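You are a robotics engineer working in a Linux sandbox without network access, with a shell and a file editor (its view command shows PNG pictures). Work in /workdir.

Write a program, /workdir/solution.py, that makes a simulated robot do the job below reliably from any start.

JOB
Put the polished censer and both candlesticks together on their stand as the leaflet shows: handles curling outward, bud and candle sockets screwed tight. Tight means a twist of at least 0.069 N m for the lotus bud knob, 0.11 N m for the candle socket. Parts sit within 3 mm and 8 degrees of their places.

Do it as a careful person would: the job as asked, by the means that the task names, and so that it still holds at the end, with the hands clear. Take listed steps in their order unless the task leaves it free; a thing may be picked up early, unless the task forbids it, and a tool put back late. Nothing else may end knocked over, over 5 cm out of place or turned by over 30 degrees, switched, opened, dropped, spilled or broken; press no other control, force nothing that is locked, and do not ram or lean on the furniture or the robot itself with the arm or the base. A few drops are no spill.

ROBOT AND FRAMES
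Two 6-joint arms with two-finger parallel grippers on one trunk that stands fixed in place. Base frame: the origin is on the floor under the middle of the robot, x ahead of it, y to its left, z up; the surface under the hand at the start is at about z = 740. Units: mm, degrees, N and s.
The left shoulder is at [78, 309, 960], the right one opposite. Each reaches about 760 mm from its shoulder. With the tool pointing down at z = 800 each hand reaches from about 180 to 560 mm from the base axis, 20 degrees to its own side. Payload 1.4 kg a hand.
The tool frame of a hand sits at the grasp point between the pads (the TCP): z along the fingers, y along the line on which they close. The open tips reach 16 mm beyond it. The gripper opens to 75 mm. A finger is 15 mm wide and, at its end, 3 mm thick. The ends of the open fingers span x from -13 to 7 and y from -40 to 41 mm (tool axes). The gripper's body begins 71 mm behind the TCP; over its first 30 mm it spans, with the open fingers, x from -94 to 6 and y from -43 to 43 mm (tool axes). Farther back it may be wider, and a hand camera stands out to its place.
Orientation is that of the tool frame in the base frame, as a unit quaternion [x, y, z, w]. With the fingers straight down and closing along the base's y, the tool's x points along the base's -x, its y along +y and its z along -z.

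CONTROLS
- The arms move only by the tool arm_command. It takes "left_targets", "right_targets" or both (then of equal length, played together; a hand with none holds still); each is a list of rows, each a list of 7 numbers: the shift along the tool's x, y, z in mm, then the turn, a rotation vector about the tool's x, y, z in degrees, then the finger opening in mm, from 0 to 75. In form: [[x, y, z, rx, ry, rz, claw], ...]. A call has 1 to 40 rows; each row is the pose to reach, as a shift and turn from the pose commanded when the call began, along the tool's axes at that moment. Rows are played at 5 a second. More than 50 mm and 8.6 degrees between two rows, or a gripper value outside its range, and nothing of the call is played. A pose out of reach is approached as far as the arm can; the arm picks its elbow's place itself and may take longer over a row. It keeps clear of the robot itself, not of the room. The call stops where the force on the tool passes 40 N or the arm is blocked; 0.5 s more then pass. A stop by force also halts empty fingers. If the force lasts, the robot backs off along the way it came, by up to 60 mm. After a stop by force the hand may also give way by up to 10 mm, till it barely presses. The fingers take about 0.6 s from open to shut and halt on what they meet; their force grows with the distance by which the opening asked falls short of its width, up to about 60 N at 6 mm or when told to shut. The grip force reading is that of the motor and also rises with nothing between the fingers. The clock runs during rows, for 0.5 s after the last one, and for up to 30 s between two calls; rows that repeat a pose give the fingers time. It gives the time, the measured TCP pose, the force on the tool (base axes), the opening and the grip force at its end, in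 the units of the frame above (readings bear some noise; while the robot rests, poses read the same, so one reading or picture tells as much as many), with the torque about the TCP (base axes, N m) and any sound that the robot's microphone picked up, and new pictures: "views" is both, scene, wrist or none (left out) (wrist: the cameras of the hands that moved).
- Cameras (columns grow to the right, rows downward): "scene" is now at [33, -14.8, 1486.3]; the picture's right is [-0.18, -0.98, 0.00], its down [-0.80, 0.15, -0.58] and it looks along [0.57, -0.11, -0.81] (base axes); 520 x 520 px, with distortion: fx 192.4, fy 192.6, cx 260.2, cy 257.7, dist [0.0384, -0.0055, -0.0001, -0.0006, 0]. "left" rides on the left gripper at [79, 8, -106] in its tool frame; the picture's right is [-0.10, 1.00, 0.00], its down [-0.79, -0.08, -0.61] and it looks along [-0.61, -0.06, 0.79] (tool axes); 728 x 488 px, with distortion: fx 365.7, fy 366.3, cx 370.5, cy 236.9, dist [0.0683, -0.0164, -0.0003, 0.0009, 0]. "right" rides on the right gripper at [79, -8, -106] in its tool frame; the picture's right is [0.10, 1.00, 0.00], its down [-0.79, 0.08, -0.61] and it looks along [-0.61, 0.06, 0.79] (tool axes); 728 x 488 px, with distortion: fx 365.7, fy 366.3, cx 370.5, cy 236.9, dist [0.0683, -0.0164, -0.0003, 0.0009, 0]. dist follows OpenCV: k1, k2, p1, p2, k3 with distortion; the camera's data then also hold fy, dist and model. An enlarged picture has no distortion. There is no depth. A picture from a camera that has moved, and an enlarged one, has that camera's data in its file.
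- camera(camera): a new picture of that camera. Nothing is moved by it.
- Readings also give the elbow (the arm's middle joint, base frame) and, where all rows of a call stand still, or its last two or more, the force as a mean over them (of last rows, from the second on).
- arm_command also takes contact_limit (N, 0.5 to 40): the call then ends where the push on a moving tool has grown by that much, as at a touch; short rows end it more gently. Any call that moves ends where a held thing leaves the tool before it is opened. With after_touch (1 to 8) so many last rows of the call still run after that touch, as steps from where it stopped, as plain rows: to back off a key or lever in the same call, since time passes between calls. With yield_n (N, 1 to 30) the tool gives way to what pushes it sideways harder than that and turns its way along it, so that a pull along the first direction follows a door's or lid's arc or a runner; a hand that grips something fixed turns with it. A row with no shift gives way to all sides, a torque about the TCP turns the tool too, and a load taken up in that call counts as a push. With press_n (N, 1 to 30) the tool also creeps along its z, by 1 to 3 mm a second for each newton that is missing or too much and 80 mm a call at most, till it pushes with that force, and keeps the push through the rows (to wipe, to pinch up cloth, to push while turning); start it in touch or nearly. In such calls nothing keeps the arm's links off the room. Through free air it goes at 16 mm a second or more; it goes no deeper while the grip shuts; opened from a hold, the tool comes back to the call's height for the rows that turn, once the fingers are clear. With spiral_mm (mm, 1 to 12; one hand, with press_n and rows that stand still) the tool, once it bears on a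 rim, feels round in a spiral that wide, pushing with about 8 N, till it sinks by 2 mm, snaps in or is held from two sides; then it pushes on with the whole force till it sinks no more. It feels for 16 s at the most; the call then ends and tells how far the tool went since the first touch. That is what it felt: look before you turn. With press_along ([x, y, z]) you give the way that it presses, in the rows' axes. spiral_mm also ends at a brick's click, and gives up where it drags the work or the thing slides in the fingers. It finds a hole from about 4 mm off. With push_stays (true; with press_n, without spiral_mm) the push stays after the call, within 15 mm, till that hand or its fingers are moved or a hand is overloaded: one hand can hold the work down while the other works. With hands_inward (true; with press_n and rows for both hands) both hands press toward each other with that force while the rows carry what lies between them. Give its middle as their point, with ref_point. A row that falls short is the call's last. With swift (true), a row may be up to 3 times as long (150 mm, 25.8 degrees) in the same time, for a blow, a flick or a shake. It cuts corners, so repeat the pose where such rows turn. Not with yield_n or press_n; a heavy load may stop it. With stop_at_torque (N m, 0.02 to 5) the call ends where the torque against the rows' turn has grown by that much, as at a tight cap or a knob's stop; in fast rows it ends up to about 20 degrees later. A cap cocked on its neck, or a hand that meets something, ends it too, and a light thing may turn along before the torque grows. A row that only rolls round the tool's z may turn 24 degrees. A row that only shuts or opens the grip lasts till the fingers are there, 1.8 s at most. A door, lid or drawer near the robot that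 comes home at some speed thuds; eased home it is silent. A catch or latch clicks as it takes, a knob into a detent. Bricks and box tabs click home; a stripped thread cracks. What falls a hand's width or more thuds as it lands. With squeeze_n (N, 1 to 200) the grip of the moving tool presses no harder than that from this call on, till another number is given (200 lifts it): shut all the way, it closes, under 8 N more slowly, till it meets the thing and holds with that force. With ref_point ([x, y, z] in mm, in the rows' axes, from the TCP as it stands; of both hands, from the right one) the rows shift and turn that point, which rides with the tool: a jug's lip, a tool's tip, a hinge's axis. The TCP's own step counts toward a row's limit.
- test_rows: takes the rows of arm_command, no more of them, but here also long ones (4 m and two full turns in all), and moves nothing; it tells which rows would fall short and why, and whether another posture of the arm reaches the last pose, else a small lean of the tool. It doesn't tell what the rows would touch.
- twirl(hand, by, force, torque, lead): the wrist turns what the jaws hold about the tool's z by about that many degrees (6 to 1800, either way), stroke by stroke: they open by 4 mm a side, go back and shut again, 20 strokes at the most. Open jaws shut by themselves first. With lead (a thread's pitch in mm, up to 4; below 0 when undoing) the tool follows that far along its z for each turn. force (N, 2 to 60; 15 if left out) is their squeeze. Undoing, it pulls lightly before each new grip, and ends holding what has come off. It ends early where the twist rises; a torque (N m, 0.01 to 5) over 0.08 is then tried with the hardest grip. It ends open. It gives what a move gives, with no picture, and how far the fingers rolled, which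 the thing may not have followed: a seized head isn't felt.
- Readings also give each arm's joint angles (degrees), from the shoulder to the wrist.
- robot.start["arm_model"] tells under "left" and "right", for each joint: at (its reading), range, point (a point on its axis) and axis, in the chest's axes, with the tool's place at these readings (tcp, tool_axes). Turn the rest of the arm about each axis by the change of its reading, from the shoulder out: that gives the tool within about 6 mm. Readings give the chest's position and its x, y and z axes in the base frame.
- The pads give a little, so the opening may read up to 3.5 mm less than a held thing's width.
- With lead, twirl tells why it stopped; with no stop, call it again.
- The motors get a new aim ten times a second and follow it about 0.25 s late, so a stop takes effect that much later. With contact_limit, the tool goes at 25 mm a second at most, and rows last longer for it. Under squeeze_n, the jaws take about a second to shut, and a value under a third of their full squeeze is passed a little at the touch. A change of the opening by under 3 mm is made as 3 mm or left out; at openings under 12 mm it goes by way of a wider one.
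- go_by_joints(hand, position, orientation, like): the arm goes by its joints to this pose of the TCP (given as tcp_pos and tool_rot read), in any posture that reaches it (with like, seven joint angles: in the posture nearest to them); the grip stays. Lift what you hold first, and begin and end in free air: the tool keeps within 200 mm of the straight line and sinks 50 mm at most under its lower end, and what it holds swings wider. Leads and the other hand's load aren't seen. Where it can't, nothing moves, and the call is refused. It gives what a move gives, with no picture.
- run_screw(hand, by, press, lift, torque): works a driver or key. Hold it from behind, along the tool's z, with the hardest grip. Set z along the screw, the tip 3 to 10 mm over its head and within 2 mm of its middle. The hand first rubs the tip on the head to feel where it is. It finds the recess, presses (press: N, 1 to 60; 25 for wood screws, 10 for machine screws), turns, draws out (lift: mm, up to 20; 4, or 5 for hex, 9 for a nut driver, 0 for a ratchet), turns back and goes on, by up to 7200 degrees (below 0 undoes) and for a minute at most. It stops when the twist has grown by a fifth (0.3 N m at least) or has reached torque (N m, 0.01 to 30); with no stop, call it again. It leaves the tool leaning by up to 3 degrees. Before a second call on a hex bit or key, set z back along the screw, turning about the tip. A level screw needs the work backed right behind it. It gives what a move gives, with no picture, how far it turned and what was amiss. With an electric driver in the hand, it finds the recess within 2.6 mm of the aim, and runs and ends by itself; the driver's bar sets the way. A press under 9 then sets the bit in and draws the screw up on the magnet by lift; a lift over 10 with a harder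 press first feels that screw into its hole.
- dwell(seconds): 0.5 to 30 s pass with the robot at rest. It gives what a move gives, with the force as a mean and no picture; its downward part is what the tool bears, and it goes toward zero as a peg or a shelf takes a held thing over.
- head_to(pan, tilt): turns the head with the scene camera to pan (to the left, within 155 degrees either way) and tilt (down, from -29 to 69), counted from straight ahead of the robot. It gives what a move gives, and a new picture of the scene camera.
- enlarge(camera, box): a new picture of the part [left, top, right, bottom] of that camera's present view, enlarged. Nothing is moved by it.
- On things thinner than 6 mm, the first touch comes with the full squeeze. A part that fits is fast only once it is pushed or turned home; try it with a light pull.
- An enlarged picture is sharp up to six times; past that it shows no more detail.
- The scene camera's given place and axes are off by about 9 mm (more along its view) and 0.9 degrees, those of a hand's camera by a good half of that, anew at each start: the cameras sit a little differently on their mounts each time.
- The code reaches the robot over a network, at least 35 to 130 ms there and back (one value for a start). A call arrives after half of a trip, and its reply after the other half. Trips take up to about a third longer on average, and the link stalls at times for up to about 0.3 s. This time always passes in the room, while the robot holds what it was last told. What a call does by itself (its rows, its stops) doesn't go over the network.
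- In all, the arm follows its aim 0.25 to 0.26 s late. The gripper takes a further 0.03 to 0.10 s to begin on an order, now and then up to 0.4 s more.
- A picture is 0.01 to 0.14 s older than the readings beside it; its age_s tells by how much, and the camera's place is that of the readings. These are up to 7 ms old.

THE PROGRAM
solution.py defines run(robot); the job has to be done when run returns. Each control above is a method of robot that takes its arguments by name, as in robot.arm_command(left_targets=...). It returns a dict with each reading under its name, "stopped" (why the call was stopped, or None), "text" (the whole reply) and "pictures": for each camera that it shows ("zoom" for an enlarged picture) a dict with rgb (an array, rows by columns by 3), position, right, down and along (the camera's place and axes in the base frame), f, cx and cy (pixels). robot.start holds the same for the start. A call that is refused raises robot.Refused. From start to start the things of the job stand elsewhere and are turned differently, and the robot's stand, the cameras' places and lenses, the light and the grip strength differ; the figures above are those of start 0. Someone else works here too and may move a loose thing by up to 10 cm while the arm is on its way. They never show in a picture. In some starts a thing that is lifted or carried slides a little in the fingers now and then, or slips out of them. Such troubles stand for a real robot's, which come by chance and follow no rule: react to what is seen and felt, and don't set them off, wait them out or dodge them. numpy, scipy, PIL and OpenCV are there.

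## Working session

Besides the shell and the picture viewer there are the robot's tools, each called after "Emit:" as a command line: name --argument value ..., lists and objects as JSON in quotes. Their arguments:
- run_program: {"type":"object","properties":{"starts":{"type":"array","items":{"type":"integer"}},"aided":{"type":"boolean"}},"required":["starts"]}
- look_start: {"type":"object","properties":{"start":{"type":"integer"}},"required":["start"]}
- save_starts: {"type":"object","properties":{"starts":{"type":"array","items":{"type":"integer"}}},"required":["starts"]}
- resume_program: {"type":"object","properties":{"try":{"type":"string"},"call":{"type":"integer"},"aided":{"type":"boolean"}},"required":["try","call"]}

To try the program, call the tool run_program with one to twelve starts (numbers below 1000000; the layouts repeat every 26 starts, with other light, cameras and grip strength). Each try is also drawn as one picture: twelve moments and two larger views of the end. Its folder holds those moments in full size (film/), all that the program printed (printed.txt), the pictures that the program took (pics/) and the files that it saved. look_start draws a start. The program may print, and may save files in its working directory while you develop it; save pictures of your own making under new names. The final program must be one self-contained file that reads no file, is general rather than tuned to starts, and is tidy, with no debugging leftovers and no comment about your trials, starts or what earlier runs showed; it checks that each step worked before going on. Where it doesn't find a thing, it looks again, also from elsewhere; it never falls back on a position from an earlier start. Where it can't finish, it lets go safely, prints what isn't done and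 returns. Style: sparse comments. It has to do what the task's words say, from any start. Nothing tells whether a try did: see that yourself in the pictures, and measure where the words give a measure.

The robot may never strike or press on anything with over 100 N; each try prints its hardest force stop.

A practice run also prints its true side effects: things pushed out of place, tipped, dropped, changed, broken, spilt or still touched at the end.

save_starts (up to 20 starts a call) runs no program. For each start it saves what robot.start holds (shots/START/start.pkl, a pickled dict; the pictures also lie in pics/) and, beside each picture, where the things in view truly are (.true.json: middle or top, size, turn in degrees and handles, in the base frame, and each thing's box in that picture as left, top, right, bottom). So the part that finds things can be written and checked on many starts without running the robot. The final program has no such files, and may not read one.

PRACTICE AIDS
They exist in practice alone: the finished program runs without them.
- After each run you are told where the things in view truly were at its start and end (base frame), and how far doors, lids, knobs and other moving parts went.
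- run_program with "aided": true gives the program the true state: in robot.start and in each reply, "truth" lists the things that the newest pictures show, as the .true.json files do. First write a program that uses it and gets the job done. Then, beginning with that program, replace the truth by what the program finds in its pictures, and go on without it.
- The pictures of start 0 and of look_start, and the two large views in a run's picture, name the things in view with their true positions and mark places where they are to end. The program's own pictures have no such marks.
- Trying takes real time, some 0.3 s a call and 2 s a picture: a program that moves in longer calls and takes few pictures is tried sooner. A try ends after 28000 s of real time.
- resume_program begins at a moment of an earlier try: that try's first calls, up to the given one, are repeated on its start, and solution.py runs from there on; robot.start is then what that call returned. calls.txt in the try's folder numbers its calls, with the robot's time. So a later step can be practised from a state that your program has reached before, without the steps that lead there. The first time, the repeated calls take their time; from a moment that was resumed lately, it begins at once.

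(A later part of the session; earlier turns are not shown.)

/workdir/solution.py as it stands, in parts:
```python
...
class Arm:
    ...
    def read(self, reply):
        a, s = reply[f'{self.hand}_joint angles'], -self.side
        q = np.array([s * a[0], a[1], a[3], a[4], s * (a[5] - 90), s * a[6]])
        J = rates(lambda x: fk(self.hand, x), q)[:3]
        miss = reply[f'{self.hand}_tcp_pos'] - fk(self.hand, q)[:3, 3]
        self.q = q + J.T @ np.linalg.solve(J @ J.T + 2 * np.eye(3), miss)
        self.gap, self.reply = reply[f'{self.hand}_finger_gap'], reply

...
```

```bash
cd /workdir; cat src/e_world.py
```

```text
# ---------------------------------------------------------------- the work place

def finger_hull():
    z = np.r_[16, 14:-51:-4.]
    back = np.interp(z, [-50, -38, -13, 14, 16], [-95, -59, -29, -9.1, -4.6])
    front, outer = (np.interp(z, FINGER[:, 0], FINGER[:, i]) for i in (2, 4))
    grow = .06 * (16 - z)
    sides = np.full_like(z, 3.5), np.maximum(outer + 2 + grow, 4)
    return np.concatenate([np.c_[x, y, z] for x in (back - grow, (back + front) / 2, front + grow) for y in sides])


def box_hull(*spans):
    X = np.stack(np.meshgrid(*[np.linspace(a, b, int((b - a) / 22) + 2) for a, b in spans]), -1).reshape(-1, 3)
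    return X[((X == X.min(0)) | (X == X.max(0))).any(1)]


FINGER_HULL = finger_hull()
HAND_HULL = np.r_[box_hull((-97, 8), (-50, 50), (-101, -71)), box_hull((-84, -4), (-40, 40), (-210, -120)),
                  box_hull((62, 95), (-22, 22), (-122, -92)), box_hull((10, 50), (-15, 15), (-130, -110))]


# Balls that cover the hand with its fingers open: x, y, z, radius.
HAND_BALLS = np.array([(x, side * y, z, r) for side in (1, -1) for x, y, z, r in (
    (0, 35, 11, 14), (-10, 36, -24, 26), (1, 57, -56, 13), (-87, 55, -61, 15), (-51, 32, -57, 37), (-44, 0, -134, 35),
    (-44, 0, -198, 35), (85, 8, -123, 22), (79, 8, -106, 21))])
# The robot's base plate overhangs the table.
PLATE = np.array([(x, y, 857) for x, y in ((166, 480), (166, -480), (60, -480), (60, 480))])


def clear_of_robot(arm, q, room):
    """Whether the hand keeps off the base plate, the shoulders and the mast, truly and as the robot reckons."""
    x, y, z = np.moveaxis(apply(np.array([fk(arm.hand, q), arm.true(q)]), HAND_BALLS[:, :3]), -1, 0)
    plate = np.hypot(np.maximum(x - 160, 0), np.maximum(z - 860, 0))
    shoulder = norm([x - 60, abs(y) - 300, np.maximum(z - 1000, 0)], axis=0) - 62
    return (np.min([plate, shoulder, x - 10], 0) > HAND_BALLS[:, 3] + room).all((0, -1))


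class Relief:
    """The height of whatever stands on the table."""
    CELL, CORNER, SIZE = 2, np.array([-200, -1000]), np.array([700, 1000])

    def __init__(self, things):
        height = np.full(self.SIZE, TABLE, np.float32)
        for thing in things:
            X = apply(thing.T, thing.shape.skin)
            if thing.kind == 'leaflet':
                X = np.concatenate([X + d for d in product((-10, -6, 6, 10), (-10, -6, 6, 10), [10])])
            np.maximum.at(height, self.cells(X), X[:, 2])
        self.fine = cv2.dilate(height, np.ones((3, 3)))
        self.bare = cv2.erode(self.fine, np.ones((3, 3)))
        self.coarse = cv2.dilate(height, cv2.getStructuringElement(cv2.MORPH_ELLIPSE, (15, 15)))

    def cells(self, X):
        at = ((X[..., :2] - self.CORNER) / self.CELL).astype(np.int32).clip(0, self.SIZE - 1)
        return at[..., 0], at[..., 1]

    def above(self, X, height):
        return (X[..., 2] - height[self.cells(X)]).min(-1)

    def under_fingers(self, tools, gap, slack=False):
        X = FINGER_HULL + np.multiply.outer(gap, [[0, .5, 0]])
        return self.above(apply(tools, np.concatenate([X, X * [1, -1, 1]], -2)), self.bare if slack else self.fine)

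    def under_hand(self, tools):
        return self.above(apply(tools, HAND_HULL), self.coarse)


def parked(arm):
    return np.array([62. * arm.side, 0, 105, 70, 0, 0])


class Bench:
    """The things on the table, and the two arms that look at them and move among them."""

    def __init__(self, robot):
        self.robot, self.things, self.rng = robot, [], np.random.default_rng(0)
        self.arms = [Arm(robot, hand) for hand in SIDE]
        self.scene_error, self.top = None, None
        self.setbacks, self.lost_at = 0, np.array([450, 0, TABLE])

    def all(self, kind):
        return [t for t in self.things if t.kind == kind]

    def relief(self, without=()):
        return Relief([t for t in self.things if t not in without and all(t is not a.held for a in self.arms)])

    def on_top(self, X, border):
        return all(cv2.pointPolygonTest(self.top, (float(x), float(y)), True) > border for x, y in X[:, :2])

    def carry(self, thing, T):
        """Puts a thing at T, together with all that rests on it."""
        change = T @ inv(thing.T)
        for other in self.things:
            if thing in other.chain():
                other.T = change @ other.T

    def settle(self):
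        """Draws each seated part back toward its seat, so that the errors of fits do not add up."""
        for thing in sorted(self.things, key=lambda t: len(t.chain())):
            if thing.base:
                self.carry(thing, nudge(thing.T, SETTLING * between(thing.T, thing.base.T @ thing.place)))

    def missing(self, *kinds):
        return [kind for kind in kinds if len(self.all(kind)) < NEEDED[kind]]

    def forget(self, thing):
        self.lost_at = thing.centre
        self.things = [t for t in self.things if thing not in t.chain()]

    # ------------------------------------------------------------ moving

    def other(self, arm):
        return self.arms[arm is self.arms[0]]

    def travel(self, arm, goal):
        """Goes to these joint angles over everything on the table."""
        self.park(self.other(arm))
        self.swing(arm, goal)

    def swing(self, arm, goal):
        relief = self.relief()
        X = FINGER_HULL + [0, arm.gap / 2, 0]
        X = np.r_[X, X * [1, -1, 1], HAND_HULL]
        if arm.held:
            X = np.r_[X, apply(arm.grip, arm.held.shape.rough)]
        # A foot may slide down by the length of its rod.
        room = 60 if arm.held and arm.held.kind == 'foot' else 22
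        near = norm(between(arm.tool, arm.true(goal)) * [1, 1, 0, 2, 2, 2]) < 25
        for level in range(760, 1200, 15):
            via = []
            for q in arm.q, goal:
                rise = max(0, level - apply(arm.true(q), X)[:, 2].min())
                high = arm.solve(shift(z=rise) @ arm.true(q))
                if margin(high) < 0 or high[2] < min(q[2], 30) - .1:
                    high = (q + np.array([0, -1, 0, 1, 0, 0]) * rise / 7).clip(LO + 2, HI - 2)
                via.append(high)
            path = np.linspace(*via, 60)
            if near or (relief.above(apply(arm.true(path), X), relief.coarse).min() > room
                        and (level > 880 or clear_of_robot(arm, path, 0).all())):
                break
        corners = np.array([arm.q, *via, goal])
        steps = between(arm.true(corners[:-1]), arm.true(corners[1:]))
        effort = np.max([norm(steps[:, :3], axis=1) / 32, norm(steps[:, 3:], axis=1) / 6.5,
                         abs(np.diff(corners, axis=0)).max(1) / 6.5], 0) * [1.6, 1, 1.6] + 1e-3
        at = np.r_[0, np.cumsum(effort)]
        n = int(at[-1]) + 4
        pace = np.cumsum(np.minimum(np.minimum(np.arange(n) + 1, n - np.arange(n)), 4) ** 1.5)
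        arm.follow(np.array([np.interp(pace / pace[-1] * at[-1], at, joint) for joint in corners.T]).T)
        arm.sync()

    def slide(self, arm, T, step=8):
        """Moves the tool along a straight line, slowing down at its end."""
        start = arm.tool
        d = between(start, T)
        n = int(max(norm(d[:3]), 2 * norm(d[3:])) / step * 1.5) + 2
        path = arm.solve(np.array([nudge(start, d * u) for u in 1 - np.linspace(1, 0, n + 1)[1:] ** 1.6]))
        if margin(path).min() < 0:
            raise Trouble(f'the {arm.hand} arm cannot reach that far')
        arm.follow(path)

    def withdraw(self, arm, rise):
        if margin(arm.solve(shift(z=np.linspace(0, rise, 6)) @ arm.tool)).min() > .5:
            self.slide(arm, shift(z=rise) @ arm.tool, 12)
        else:
            up = np.array([0, -1, 0, 1, 0, 0]) * rise / 7
            arm.follow(np.linspace(arm.q, (arm.q + up).clip(LO + 1, HI - 1), int(rise / 10) + 3)[1:])

    def park(self, *arms):
        for arm in arms:
            if norm(arm.q - parked(arm)) > 10:
                self.swing(arm, parked(arm))

    # ------------------------------------------------------------ looking

    def scene_view(self):
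        whole = View(self.robot.head_to(pan=0, tilt=55)['pictures']['scene'])
        u = whole.project(np.array([(x, y, TABLE) for x in (170, 930) for y in (-620, 620)]))
        lo, hi = np.maximum(u.min(0), 0), np.minimum(u.max(0), whole.size)
        cuts = [np.linspace(a, b, int((b - a) / whole.f / .5) + 2) for a, b in zip(lo, hi)]
        boxes_ = [[max(x0 - 3, 0), max(y0 - 3, 0), x1 + 3, y1 + 3] for (x0, x1), (y0, y1) in
                  product(*[zip(c, c[1:]) for c in cuts])]
        view = View(stitch([self.robot.enlarge(camera='scene', box=[min(int(v), 520) for v in box])['pictures']['zoom']
                            for box in boxes_]))
        view.valid &= cv2.fillConvexPoly(np.ones(view.valid.shape, np.uint8), view.project(PLATE).astype(np.int32), 0) > 0
        return view

    def survey(self):
        """Checks the known things with the scene camera and looks for the missing ones."""
        self.park(*self.arms)
        self.settle()
        view = self.scene_view()
        given = view.T
        if self.scene_error is None:
            self.things = find(view, [])
            cov, scatter = spread([6, 6, 9, .9, .9, .9]), 15
        else:
            view.T, cov, scatter = given @ self.scene_error, spread([2, 2, 2, .2, .2, .2]), 2
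        known = [t for t in self.things if t.kind != 'leaflet']
        for thing in known:
            thing.cov = None if thing.base else level_cov(scatter, 3)
        fit(view, known, self.all('leaflet'), cov, (8, 4, 3, 3))
        self.scene_error = inv(given) @ view.T
        for thing in known:
            if thing.home and thing.base:
                self.inspect(view, thing)
            elif thing.seen > 30 and not present(thing):
                self.follow_up(view, thing)
        self.things += find(view, self.things)
        blue = cv2.morphologyEx(view.mask('table'), cv2.MORPH_OPEN, np.ones((25, 25)))
        corners = [view.on_level(u, TABLE)[:2] for u in cv2.convexHull(cv2.findNonZero(blue))[:, 0]]
        self.top = np.array(corners, np.float32)
        return view

    def inspect(self, view, thing):
        """Checks that the uppermost part of a stack is still there, and fully down."""
        free = Body(thing.shape, thing.T, spread([.4, .4, 3, 2, 2, 2]))
        fit(view, [free], [t for t in self.things if t is not thing], reach=(10, 6, 3, 2))
        note('inspect', thing.kind, round(thing.seen), thing.score, thing.contrast, free.score, between(thing.T, free.T).round(1))
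        if thing.seen > 100 and not any(t.base is thing for t in self.things):
            if not present(free, .25):
                self.forget(thing)
            elif (free.T - thing.T)[2, 3] > 2.8 and free.score > thing.score + .1:
                thing.sit(thing.base, inv(thing.base.T) @ free.T)

    def follow_up(self, view, thing):
        """Forgets a thing that has gone, unless it is found nearby with its load."""
        group = [t for t in self.things if thing in t.chain()]
        others = [t for t in self.things if t not in group]
        if len(group) > 1:
            d = search(view, group, others, level_cov(45, 12), thing.centre, self.rng)
            self.carry(thing, nudge(thing.T, d, thing.centre))
            thing.cov = level_cov(5, 3)
            fit(view, group, others, reach=(10, 5, 3))
        if not present(thing):
            self.forget(thing)

    def look(self, arm, sought=None):
        """Takes a picture and fits the camera and the things to it; the sought thing may be farther off."""
        T, cov = arm.camera()
        view = View(self.robot.camera(camera=arm.hand)['pictures'][arm.hand], T)
        hand, far_hand = arm.bodies(), self.other(arm).bodies()
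        things = [t for t in self.things if t not in hand + far_hand and t.kind != 'leaflet']
        self.settle()
        for thing in things:
            thing.score = thing.seen = thing.contrast = 0
        things = [t for t in things if len(outline(view, t, [], 20, view.f * .1).u)]
        view.trusted = False
        if not things:
            return view
        ahead = np.array([T[:3, 3] + 200 * T[:3, 2]])
        J = pixel_rates(view, Outline(ahead[[0, 0]], None, np.eye(2), None, None), T[:3, 3])
        if np.sqrt(np.diag(J @ cov @ J.T).max()) > view.f / 70:
            view.T = nudge(T, -search(view, things, hand, cov, T[:3, 3], self.rng))
        before = {t: t.T for t in things}
        for thing in things:
            thing.cov = level_cov(*PLAY.get(thing.kind, (.25, 1)) if thing.base else (1.3, 1.2))
        for body in hand:
            body.T = view.T @ inv(T) @ body.T
        if sought in things and not sought.base:
            sought.cov = level_cov(2.5, 8 if tilt(sought.T) > 30 else 2)
            others = [t for t in things + hand if t is not sought]
            d = search(view, [sought], others, sought.cov, sought.centre, self.rng)
            sought.T = nudge(sought.T, d, sought.centre)
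        cov = fit(view, things, hand + far_hand + self.all('leaflet'), cov, (14, 8, 4, 2.5, 2))
        view.trusted = sum(t.seen * (t.score + .25 * t.contrast - .47) for t in things) > 20
        for thing in things:
            if not (view.trusted and (thing.base or present(thing))):
                thing.T = before[thing]
        if view.trusted:
            arm.learn(view.T, cov[:6, :6])
        view.T = arm.tool @ arm.mount
        return view

    def fit_held(self, arm, view, reach, guesses, cov):
        """The held thing as the picture shows it, starting from each of these guesses."""
        thing, tool, pivot = arm.held, arm.tool, np.eye(6)
        pivot[:3, 3:] = np.radians(np.cross(apply(tool, arm.grip[:3, 3]) - apply(tool, PAD), np.eye(3)))
        bodies = [Body(thing.shape, T, pivot @ cov @ pivot.T) for T in guesses]
        for body in bodies:
            fit(view, [body], [t for t in self.things + arm.bodies() if t is not thing], reach=reach)
            body.worth = body.seen * (body.score - .3)
        return max(bodies, key=lambda b: b.worth)

    def look_at_held(self, arm, view):
        """Fits the held thing to the picture of its own hand; it may have slid in the fingers."""
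        tool, turning = arm.tool, arm.held.kind != 'handle'
        reach = np.array([14, 8, 4, 2, 1]) * (view.f / view.local(arm.held.centre)[2] / 2.6) ** .5 + 1
        guesses = slides(arm, turning)
        best = self.fit_held(arm, view, reach, guesses[:1], spread((.9, .4, .9, 1, 1.5, 1), tool))
        sliding = spread((1, .4, 1, 1.5, 4 if turning else 1, 1.5), tool) + spread((0, 0, 3, 0, 0, 0))
        slid = self.fit_held(arm, view, reach, guesses[:1 if best.score > .5 + .1 * turning else None], sliding)
        note('fits', best.worth, best.score, between(arm.gripped, inv(tool) @ best.T).round(1), slid.worth, slid.score, between(arm.gripped, inv(tool) @ slid.T).round(1))
        if slid.seen > 110 and slid.worth > 1.25 * max(best.worth, 0) + 12:
            best, arm.gripped = slid, inv(tool) @ slid.T
        arm.held.T, arm.grip = best.T, inv(tool) @ best.T
        return best.score > .3 or best.seen < 110

    def viewpoint(self, arm, seat, doubt):
        """Joint angles from which the other hand's camera does most to settle the doubt about the held part's place."""
        helper, relief, held = self.other(arm), self.relief(), arm.tool @ arm.grip
        mouth = apply(seat.pose, np.array([0, 0, seat.depth + 3]))
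        way, height, far, roll, aside, up = self.rng.uniform((0, 17, 220, -80, -30, 10), (360, 52, 540, 80, 30, 26), (12000, 6)).T
        eyes = shift(*mouth) @ rz(way) @ ry(height) @ shift(-far) @ ry(90) @ rz(90 + roll) @ ry(aside) @ rx(-up)
        tools, eyes = eyes @ inv(helper.mount), eyes[:, :3, 3]
        q, left = helper.solve(tools), inv(inv(doubt) + sight_info(eyes - mouth))
        cost = 6 * np.sqrt(left[:, 0, 0] + left[:, 1, 1]) + (15 / margin(q)) ** 2 + (15 / height) ** 2 + far / 400
        ok = np.flatnonzero(margin(q) > 4)
        ok = ok[clear_of_robot(helper, q[ok], 15) & (relief.under_fingers(tools[ok], 75) > 35) & (relief.under_hand(tools[ok]) > 35)]
        for body, X in product(set(self.things + arm.bodies()) - {arm.held}, [mouth, *apply(held, np.array([(0, 0, 3), (0, 0, 13)]))]):
            ok = ok[~body.shape.hides(body.T, eyes[ok], X)]
        busy = skeleton(arm.hand, np.array([arm.q, arm.solve(shift(*(seat.pose - held)[:3, 3]) @ arm.tool)]))[:, None, None]
        for i in ok[np.argsort(cost[ok])]:
            path = np.linspace([helper.q, parked(helper)], q[i], 9)[1:].reshape(-1, 6)
            if (norm(skeleton(helper.hand, path)[:, :, None] - busy, axis=-1) > GIRTH + GIRTH[:, None]).all():
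                note('viewpoint', helper.hand, len(ok), wrap(way[i] - yaw(arm.tool) - 90, 180), height[i], far[i], q[i].round(), np.sqrt(np.diag(left[i])))
                return q[i]
        return None

    def watch(self, arm, seat):
        """Measures the held part against its seat with the other hand's camera, from two sides if it can."""
        helper, doubt, watching = self.other(arm), spread((2, 1, 2, 0, 0, 0), arm.tool)[:3, :3], False
        for _ in range(2):
            q = self.viewpoint(arm, seat, doubt)
            if q is not None:
                helper.opening, poses = 75, [t.T for t in self.things]
                self.swing(helper, q)
                trusted = self.look(helper).trusted
                for thing, T in zip(self.things, poses):
                    thing.T = T
                if watching := trusted and self.look_across(arm, seat, doubt):
                    doubt = inv(inv(doubt) + sight_info((helper.tool @ helper.mount - arm.held.T)[:3, 3]))
        return watching

    def look_across(self, arm, seat, doubt=np.eye(3)):
        """Corrects the held part's place by how it stands to its seat in the other hand's enlarged picture."""
        helper, held = self.other(arm), arm.tool @ arm.grip
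        T, hands = helper.tool @ helper.mount, arm.bodies() + helper.bodies()
        x, y, z = apply(inv(T), apply(held, np.array([0, 0, 10])))
        centre, half = (370, 237) + 366 * np.array([x, y]) / z, 366 * 65 / z
        box = np.r_[centre - half, centre + half].clip(0, (728, 488) * 2)
        view = View(self.robot.enlarge(camera=helper.hand, box=box.astype(int).tolist())['pictures']['zoom'], T)
        reach = np.array([4, 2.4, 1.2, .6, .4]) * view.f / z
        stack = [t for t in self.things if t is not arm.held and seat.base in t.chain()]
        for thing in stack:
            thing.cov = None
        fit(view, stack, hands, spread((1.5, 1.5, .5, .1, .1, .1), T), reach)
        mouth = seat.base.shape.around(apply(seat.T, np.array([0, 0, seat.depth])), arm.held.shape.hi[1] + 12)
        mouth, coarse, found = Body(mouth, seat.base.T), view.T, []
        for x, y in product((-1.6, 0, 1.6), repeat=2):
            view.T = coarse @ shift(x, y)
            fit(view, [mouth], stack + hands, spread((1, 1, .1, .01, .01, .01), T), reach[2:])
            found.append((mouth.score - .02 * norm((view.T - coarse)[:3, 3]), view.T))
        score, view.T = max(found, key=lambda pair: pair[0])
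        if score < .35:
            view.T = coarse
        info = sight_info((view.T - held)[:3, 3])
        cov = block_diag(18 * info / info.trace() + np.eye(3) / 1e3, spread((0, 0, 0, .7, 2.5, .7), arm.tool)[3:, 3:])
        best = self.fit_held(arm, view, reach, [held], cov)
        if best.score < .45:
            best = self.fit_held(arm, view, reach, [held, *slides(arm, True)], cov)
        d = between(held, best.T)
        d[:3] = inv(inv(doubt) + info) @ info @ d[:3]
        note('across', seat.base.score, score, best.score, round(best.seen), between(T, coarse)[:3].round(1), between(coarse, view.T)[:3].round(1), 'd', (d.reshape(2, 3) @ held[:3, :3]).ravel().round(1), across=(view, stack + [best], arm))
        if sound := (score > .35 or seat.base.score > .2) and best.score > .35:
            arm.grip = inv(arm.tool) @ nudge(held, d)
        return sound

    def calibrate(self, arm):
        """Looks at the table from several postures till the arm's errors are known."""
        centre = np.median([t.centre for t in self.things], 0) - ROOT[arm.hand][:3, 3]
        toward, mounted, good = np.degrees(np.arctan2(centre[1], centre[0])), False, 0
        relief = self.relief()
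        for swing, reach, height, heading, lean in ((0, 240, 940, 0, 0), (12, 330, 910, -35, 8), (-8, 330, 900, 40, 8),
                                                    (5, 400, 890, 0, 22), (25, 260, 920, -20, 0),
                                                    (-20, 260, 930, 20, -5), (0, 200, 980, 0, -8)):
            T = shift(*ROOT[arm.hand][:2, 3]) @ rz(toward + swing * arm.side) @ shift(reach, 0, height)
            T = T @ rz(heading * arm.side) @ ry(180 - lean)
            if margin(arm.solve(T)) > 2 and min(relief.under_fingers(T, 75), relief.under_hand(T)) > 40:
                self.travel(arm, arm.solve(T))
                if not mounted:
                    mounted = arm.fit_mount(self.robot.enlarge(camera=arm.hand, box=[170, 130, 560, 390])['pictures']['zoom'])
                good += mounted and self.look(arm).trusted
                if good == 4:
                    break
        if good < 2:
            raise Trouble(f'the {arm.hand} arm could not be calibrated')

    def hunt(self, kind):
        """Looks over the table with the hands' cameras till no thing of this kind is missing."""
        spots = sorted(product((300, 470, 640), range(-400, 401, 200)), key=lambda spot: norm(spot - self.lost_at[:2]))
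        for i, (x, y) in enumerate([self.lost_at[:2]] * 4 + spots):
            arm = self.arms[i % 2 if i < 4 else int(y < 0)]
            toward, relief = np.degrees(np.arctan2(y - 300 * arm.side, x - 60)), self.relief()
            for lean, far in product((-25, -10, 5, 20)[::1 if i < 2 else -1], (290, 350)):
                camera = rz(toward + self.rng.uniform(-40, 40)) @ ry(180 - lean) @ arm.mount
                T = shift(x, y, TABLE) @ shift(*-camera[:3, 3]) @ camera @ shift(0, .25 * far, -far) @ inv(arm.mount)
                if (margin(arm.solve(T)) > 4 and clear_of_robot(arm, arm.solve(T), 15)
                        and min(relief.under_fingers(T, 75), relief.under_hand(T)) > 40):
                    arm.opening = 75
                    self.travel(arm, arm.solve(T))
                    self.things += find(self.look(arm), self.things, arm.bodies())
                    break
            if not self.missing(kind):
                return
        raise Trouble(f'a {kind} cannot be found')


SETTLING = np.array([.4, .4, .4, .4, .4, .05])
PLAY = {'plinth': (.3, .6), 'bowl': (.5, 1.2), 'lid': (.4, 1), 'foot': (.45, 1), 'handle': (.6, 3)}


def sight_info(sight):
    """What a picture tells about the place of a point that lies so far, and that way, from its camera."""
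    way = unit(sight)
    return (np.eye(3) - way[..., None] * way[..., None, :]) * (1500 / norm(sight, axis=-1)[..., None, None]) ** 2


def slipped(x, z, pitch):
    """A change of a thing's place between the pads."""
    return shift(*PAD + (x, 0, z)) @ ry(pitch) @ shift(*-PAD)


def slides(arm, turning):
    """Poses that the held part may have taken by sinking and turning between the pads, or lying nearer or farther."""
    tool, poses = arm.tool, []
    pad = apply(tool, PAD)
    top = apply(tool @ arm.gripped, arm.held.shape.corners)[:, 2].max()
    for sunk, pitch in product(np.arange(0, max(top - pad[2], 11), 5), (0, -10, 10) if turning else [0]):
        poses.append(shift(z=-sunk) @ tool @ slipped(0, 0, pitch) @ arm.gripped)
    sight = unit(pad - apply(tool, arm.mount[:3, 3]))
    poses += [shift(*depth * sight) @ poses[0] for depth in (-7, 7) if turning]
    # A handle that is held by its tapering edges may move along them.
    return poses + [poses[0] @ shift(z=along) for along in (-7, -3.5, 3.5, 7) if not turning and arm.gap > 9]


def present(thing, bar=.55):
    return thing.score + .5 * thing.contrast > bar
```

```bash
cd /workdir; cat > dev/lint.py <<'EOF'
import ast,sys,re,collections
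src=open('/workdir/solution.py').read()
tree=ast.parse(src)
loads=collections.Counter();attrs=collections.Counter()
for n in ast.walk(tree):
    if isinstance(n,ast.Name) and isinstance(n.ctx,ast.Load): loads[n.id]+=1
    if isinstance(n,ast.Attribute) and isinstance(n.ctx,ast.Load): attrs[n.attr]+=1
for n in tree.body:
    names=[]
    if isinstance(n,(ast.FunctionDef,ast.ClassDef)): names=[n.name]
    elif isinstance(n,ast.Assign): names=[x.id for t in n.targets for x in ast.walk(t) if isinstance(x,ast.Name)]
    elif isinstance(n,(ast.Import,ast.ImportFrom)): names=[a.asname or a.name for a in n.names]
    for x in names:
        if not loads[x] and x!='run': print('unused global',x)
for n in ast.walk(tree):
    if isinstance(n,ast.ClassDef):
        for m in n.body:
            if isinstance(m,ast.FunctionDef) and not attrs[m.name] and not m.name.startswith('__'): print('unused method',n.name,m.name)
    if isinstance(n,ast.Attribute) and isinstance(n.ctx,ast.Store) and not attrs[n.attr]: print('unused attr',n.attr,n.lineno)
    if isinstance(n,ast.FunctionDef):
        st={x.id for x in ast.walk(n) if isinstance(x,ast.Name) and isinstance(x.ctx,ast.Store)}|{a.arg for a in n.args.args}
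        ld={x.id for x in ast.walk(n) if isinstance(x,ast.Name) and isinstance(x.ctx,ast.Load)}
        for x in st-ld-{'_','self'}: print('unused local',n.name,x)
# undefined names
import builtins
defined={x.id for x in ast.walk(tree) if isinstance(x,ast.Name) and isinstance(x.ctx,ast.Store)}|{n.name for n in ast.walk(tree) if isinstance(n,(ast.FunctionDef,ast.ClassDef))}|{a.arg for a in ast.walk(tree) if isinstance(a,ast.arg)}|set(dir(builtins))|{a.asname or a.name for n in ast.walk(tree) if isinstance(n,(ast.Import,ast.ImportFrom)) for a in n.names}|{n.name for n in ast.walk(tree) if isinstance(n,ast.ExceptHandler)}
print('undefined',set(loads)-defined)
# results never used
used=set()
for n in ast.walk(tree):
    for c in ast.iter_child_nodes(n):
        if isinstance(c,ast.Call) and not isinstance(n,ast.Expr): used.add(getattr(c.func,'id',None) or getattr(c.func,'attr',None))
for n in ast.walk(tree):
    if isinstance(n,ast.FunctionDef) and n.name not in used and any(isinstance(x,ast.Return) and x.value is not None for x in ast.walk(n)): print('result unused',n.name)
for i,l in enumerate(src.split('\n'),1):
    if len(l)>120: print(i,len(l),l)
print(len(src.split('\n')),'lines')
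EOF
python dev/lint.py; cat dev/ed.py; sed -n 1,60p dev/hooks.py | cut -c1-200
```

```text
unused global cKDTree
undefined set()
result unused grip
result unused insert
result unused put_away
result unused centre
result unused tool
result unused line_up
result unused lower
result unused survey
224 121                      plate([(-5.7, 10.7, PEG), (-3.9, 7.9, 36.5), (-3.5, 12.9, 42), (-1.6, 15.6, 45.1), (.3, 13.4, 48.2),
302 122 STEPS = {'plinth': ('stand', [shift(z=19)], 6), 'bowl': ('plinth', [shift(z=15)], 7), 'lid': ('bowl', [shift(z=62.8)], 6),
303 126          'bud': ('lid', [shift(z=27.4)], 9.2), 'handle': ('bowl', [rz(a) @ shift(EAR, 0, 52.7 - PEG) for a in (0, 180)], PEG),
623 121     return TABLE + max([w.shape.hi[2] for w in woods if (abs(apply(inv(w.T), X)) < w.shape.hi + border)[:2].all()] + [0])
654 121                     aslant = judge(view, propped(view, level, [*known, *others]), [*known, *others], woods, blob, region)
756 125         axes = np.array([[-.0995 * self.side, .995, 0], [-.79, -.079 * self.side, -.608], [-.605, -.0605 * self.side, .794]])
771 126         """Reads the reply to a move. The azimuth's motor follows small commands through its gear's play; the arm does not."""
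849 123                 hand=self.hand, position=T[:3, 3].tolist(), orientation=Rotation.from_matrix(T[:3, :3]).as_quat().tolist(),
1119 122         view.valid &= cv2.fillConvexPoly(np.ones(view.valid.shape, np.uint8), view.project(PLATE).astype(np.int32), 0) > 0
1235 130         way, height, far, roll, aside, up = self.rng.uniform((0, 17, 220, -80, -30, 10), (360, 52, 540, 80, 30, 26), (12000, 6)).T
1241 133         ok = ok[clear_of_robot(helper, q[ok], 15) & (relief.under_fingers(tools[ok], 75) > 35) & (relief.under_hand(tools[ok]) > 35)]
1242 135         for body, X in product(set(self.things + arm.bodies()) - {arm.held}, [mouth, *apply(held, np.array([(0, 0, 3), (0, 0, 13)]))]):
1244 124         busy = skeleton(arm.hand, np.array([arm.q, arm.solve(shift(*(seat.pose - held)[:3, 3]) @ arm.tool)]))[:, None, None]
1312 126                     mounted = arm.fit_mount(self.robot.enlarge(camera=arm.hand, box=[170, 130, 560, 390])['pictures']['zoom'])
1376 127           'handle': (22, {0: 6, 180: 6, 90: 14, -90: 14}), 'foot': (42, {0: 6}), 'stem': (22, {0: 24}), 'dish': (3.5, {0: 56}),
1471 125     disc = radius * np.array([(0, 0, 0)] + [(r * np.cos(a), r * np.sin(a), 0) for r in (.5, 1) for a in np.arange(12) * .52])
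1674 127         tips = shift(*tip[:2], X[:, 2].min() + 5) @ way @ rz(np.arange(0, 360, 30))[:, None] @ ry(180 - np.arange(-20, 61, 10))
1678 123             costs = tool_costs(arm, path[0], 0, bench.relief(), 40, True) + tool_costs(arm, path, 0, rest, 40, True).max(0)
1720 121 # The least turn that takes each thread home; its tight twist, and the most that the arm's friction adds to that, in N m.
1825 122             if norm(between(before, arm.tool @ arm.grip)[:3]) < (1 if watched else 1.5) and abs(arm.q[0] - azimuth) < .06:
2066 lines
def sub(p,old,new):
    p='/workdir/'+p;s=open(p).read();assert s.count(old)==1,(p,old,s.count(old));open(p,'w').write(s.replace(old,new))
def cut(p,a,b,new):
    p='/workdir/'+p;s=open(p).read();i=s.index(a);j=s.index(b,i) if b else len(s);open(p,'w').write(s[:i]+new+s[j:])
A,S,V,D,W,P,J,H=['src/'+f+'.py' for f in 'a_base b_shapes c_vision d_arm e_world f_plan g_job h_run'.split()];K='dev/hooks.py'
# ---- dev hooks
import sys,pickle,time,os
sys.path.insert(0,'/workdir/dev')
from PIL import Image
np.set_printoptions(precision=2,suppress=True,linewidth=200)
class _Rec:
    def __init__(s,robot): s._r=robot;s.start=robot.start;s.Refused=robot.Refused;s.n=0;s.last=robot.start;s.truth=robot.start.get('truth');s.t=0
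    def __getattr__(s,name):
        def f(**k):
            r=getattr(s._r,name)(**k);s.n+=1;s.last=r;s.t=r.get('time',s.t)
            if r.get('truth'): s.truth=r['truth']
            for l in r['text'].split('\n'):
                if any(w in l.lower() for w in('sound','heard','click','thud','crack','short','slid')): note('TEXT',l[:200])
            return r
        return f
_R=None;_log=open('log.txt','w',buffering=1)
_homes=[1]
def note(*a,across=None):
    if across: _overlay(across[0],across[1],[b for b in across[2].bodies() if b is not across[2].held],f'a{_R.n:04d}.jpg');pickle.dump(dict(rgb=across[0].rgb,f=across[0].f,c=across[0].c,T=across[0].T,
    if isinstance(a[0],Bench):
        n=sum(t.home for t in a[0].things)
        if n!=_homes[0] or not os.path.exists('state_1.pkl'): _homes[0]=n;save_state(a[0],n)
        return
    print(f'[{_R.n} {_R.t:.0f}s c{time.process_time():.0f}]',*[f'{x:.2f}' if isinstance(x,float) else x for x in a],file=_log)
def _kind(t): return {'knob':'bud'}.get(t['name'].split()[-1],t['name'].split()[-1])
def truth_of(kind): return [(t['centre'],t['yaw'],t['tilt']) for t in _R.truth or () if _kind(t)==kind]
def _overlay(view,bodies,others,name):
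    im=view.rgb.copy()
    for b in bodies:
        l=outline(view,b,[*bodies,*others],1500)
        for p in l.u[::2]: cv2.circle(im,tuple(int(v) for v in np.round(p*16)),7,(255,0,255),-1,cv2.LINE_AA,4)
    Image.fromarray(im).save(name,quality=90)
_look=Bench.look
def _look2(self,arm,focus=None):
    T0=arm.tool;v=_look(self,arm,focus);seen=[t for t in self.things if t.seen>0 and t is not arm.held and t.kind!='leaflet']
    note('look',arm.hand,v.trusted,'d',between(T0,arm.tool).round(1),' '.join(f'{t.kind[:4]}{t.score:.2f}/{t.contrast:.1f}' for t in seen if t.seen>150))
    _overlay(v,seen,arm.bodies(),f'o{_R.n:04d}.jpg')
    return v
Bench.look=_look2
_held=Bench.look_at_held
def _offset(t):
    c=[x for x in _R.truth or () if _kind(x)==t.kind]
    if not c: return None,None
    x=min(c,key=lambda x:norm(t.centre-x['centre']));return t.centre-x['centre'],x['tilt']
def _held2(self,arm,v):
    g=arm.gripped;t=arm.held
    keep=(dict(rgb=v.rgb,f=v.f,c=v.c,T=v.T,things=[(t.kind,t.T) for t in self.things if t is not arm.held],kind=t.kind,tool=arm.tool,q=arm.q,gap=arm.gap,grip=arm.gripped,hand=arm.hand,truth=_R.truth))
    ok=_held(self,arm,v)
    if g is not arm.gripped or not ok: pickle.dump(keep,open(f'held{_R.n:04d}.pkl','wb'))
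    d,tl=_offset(t);ref=[o for o in (_offset(x)[0] for x in self.things if x is not t and x.seen>100 and x.kind!='leaflet' and x.score>.45) if o is not None]
    err=((d-np.median(ref,0))@arm.tool[:3,:3]).round(1) if d is not None and ref else None
    note('held',t.kind,'SLID' if g is not arm.gripped else '',f'gap {arm.gap} err(tool axes)',err,'tilt',round(float(tilt(t.T))),tl)
    _overlay(v,[x for x in self.things if (x.seen>0 or x is t) and x.kind!='leaflet'],arm.bodies()[:3],f'o{_R.n:04d}.jpg')
    return ok
Bench.look_at_held=_held2
def record(robot):
    global _R
    _R=_Rec(robot);return _R
def save_state(bench,name):
    ts=bench.things
```

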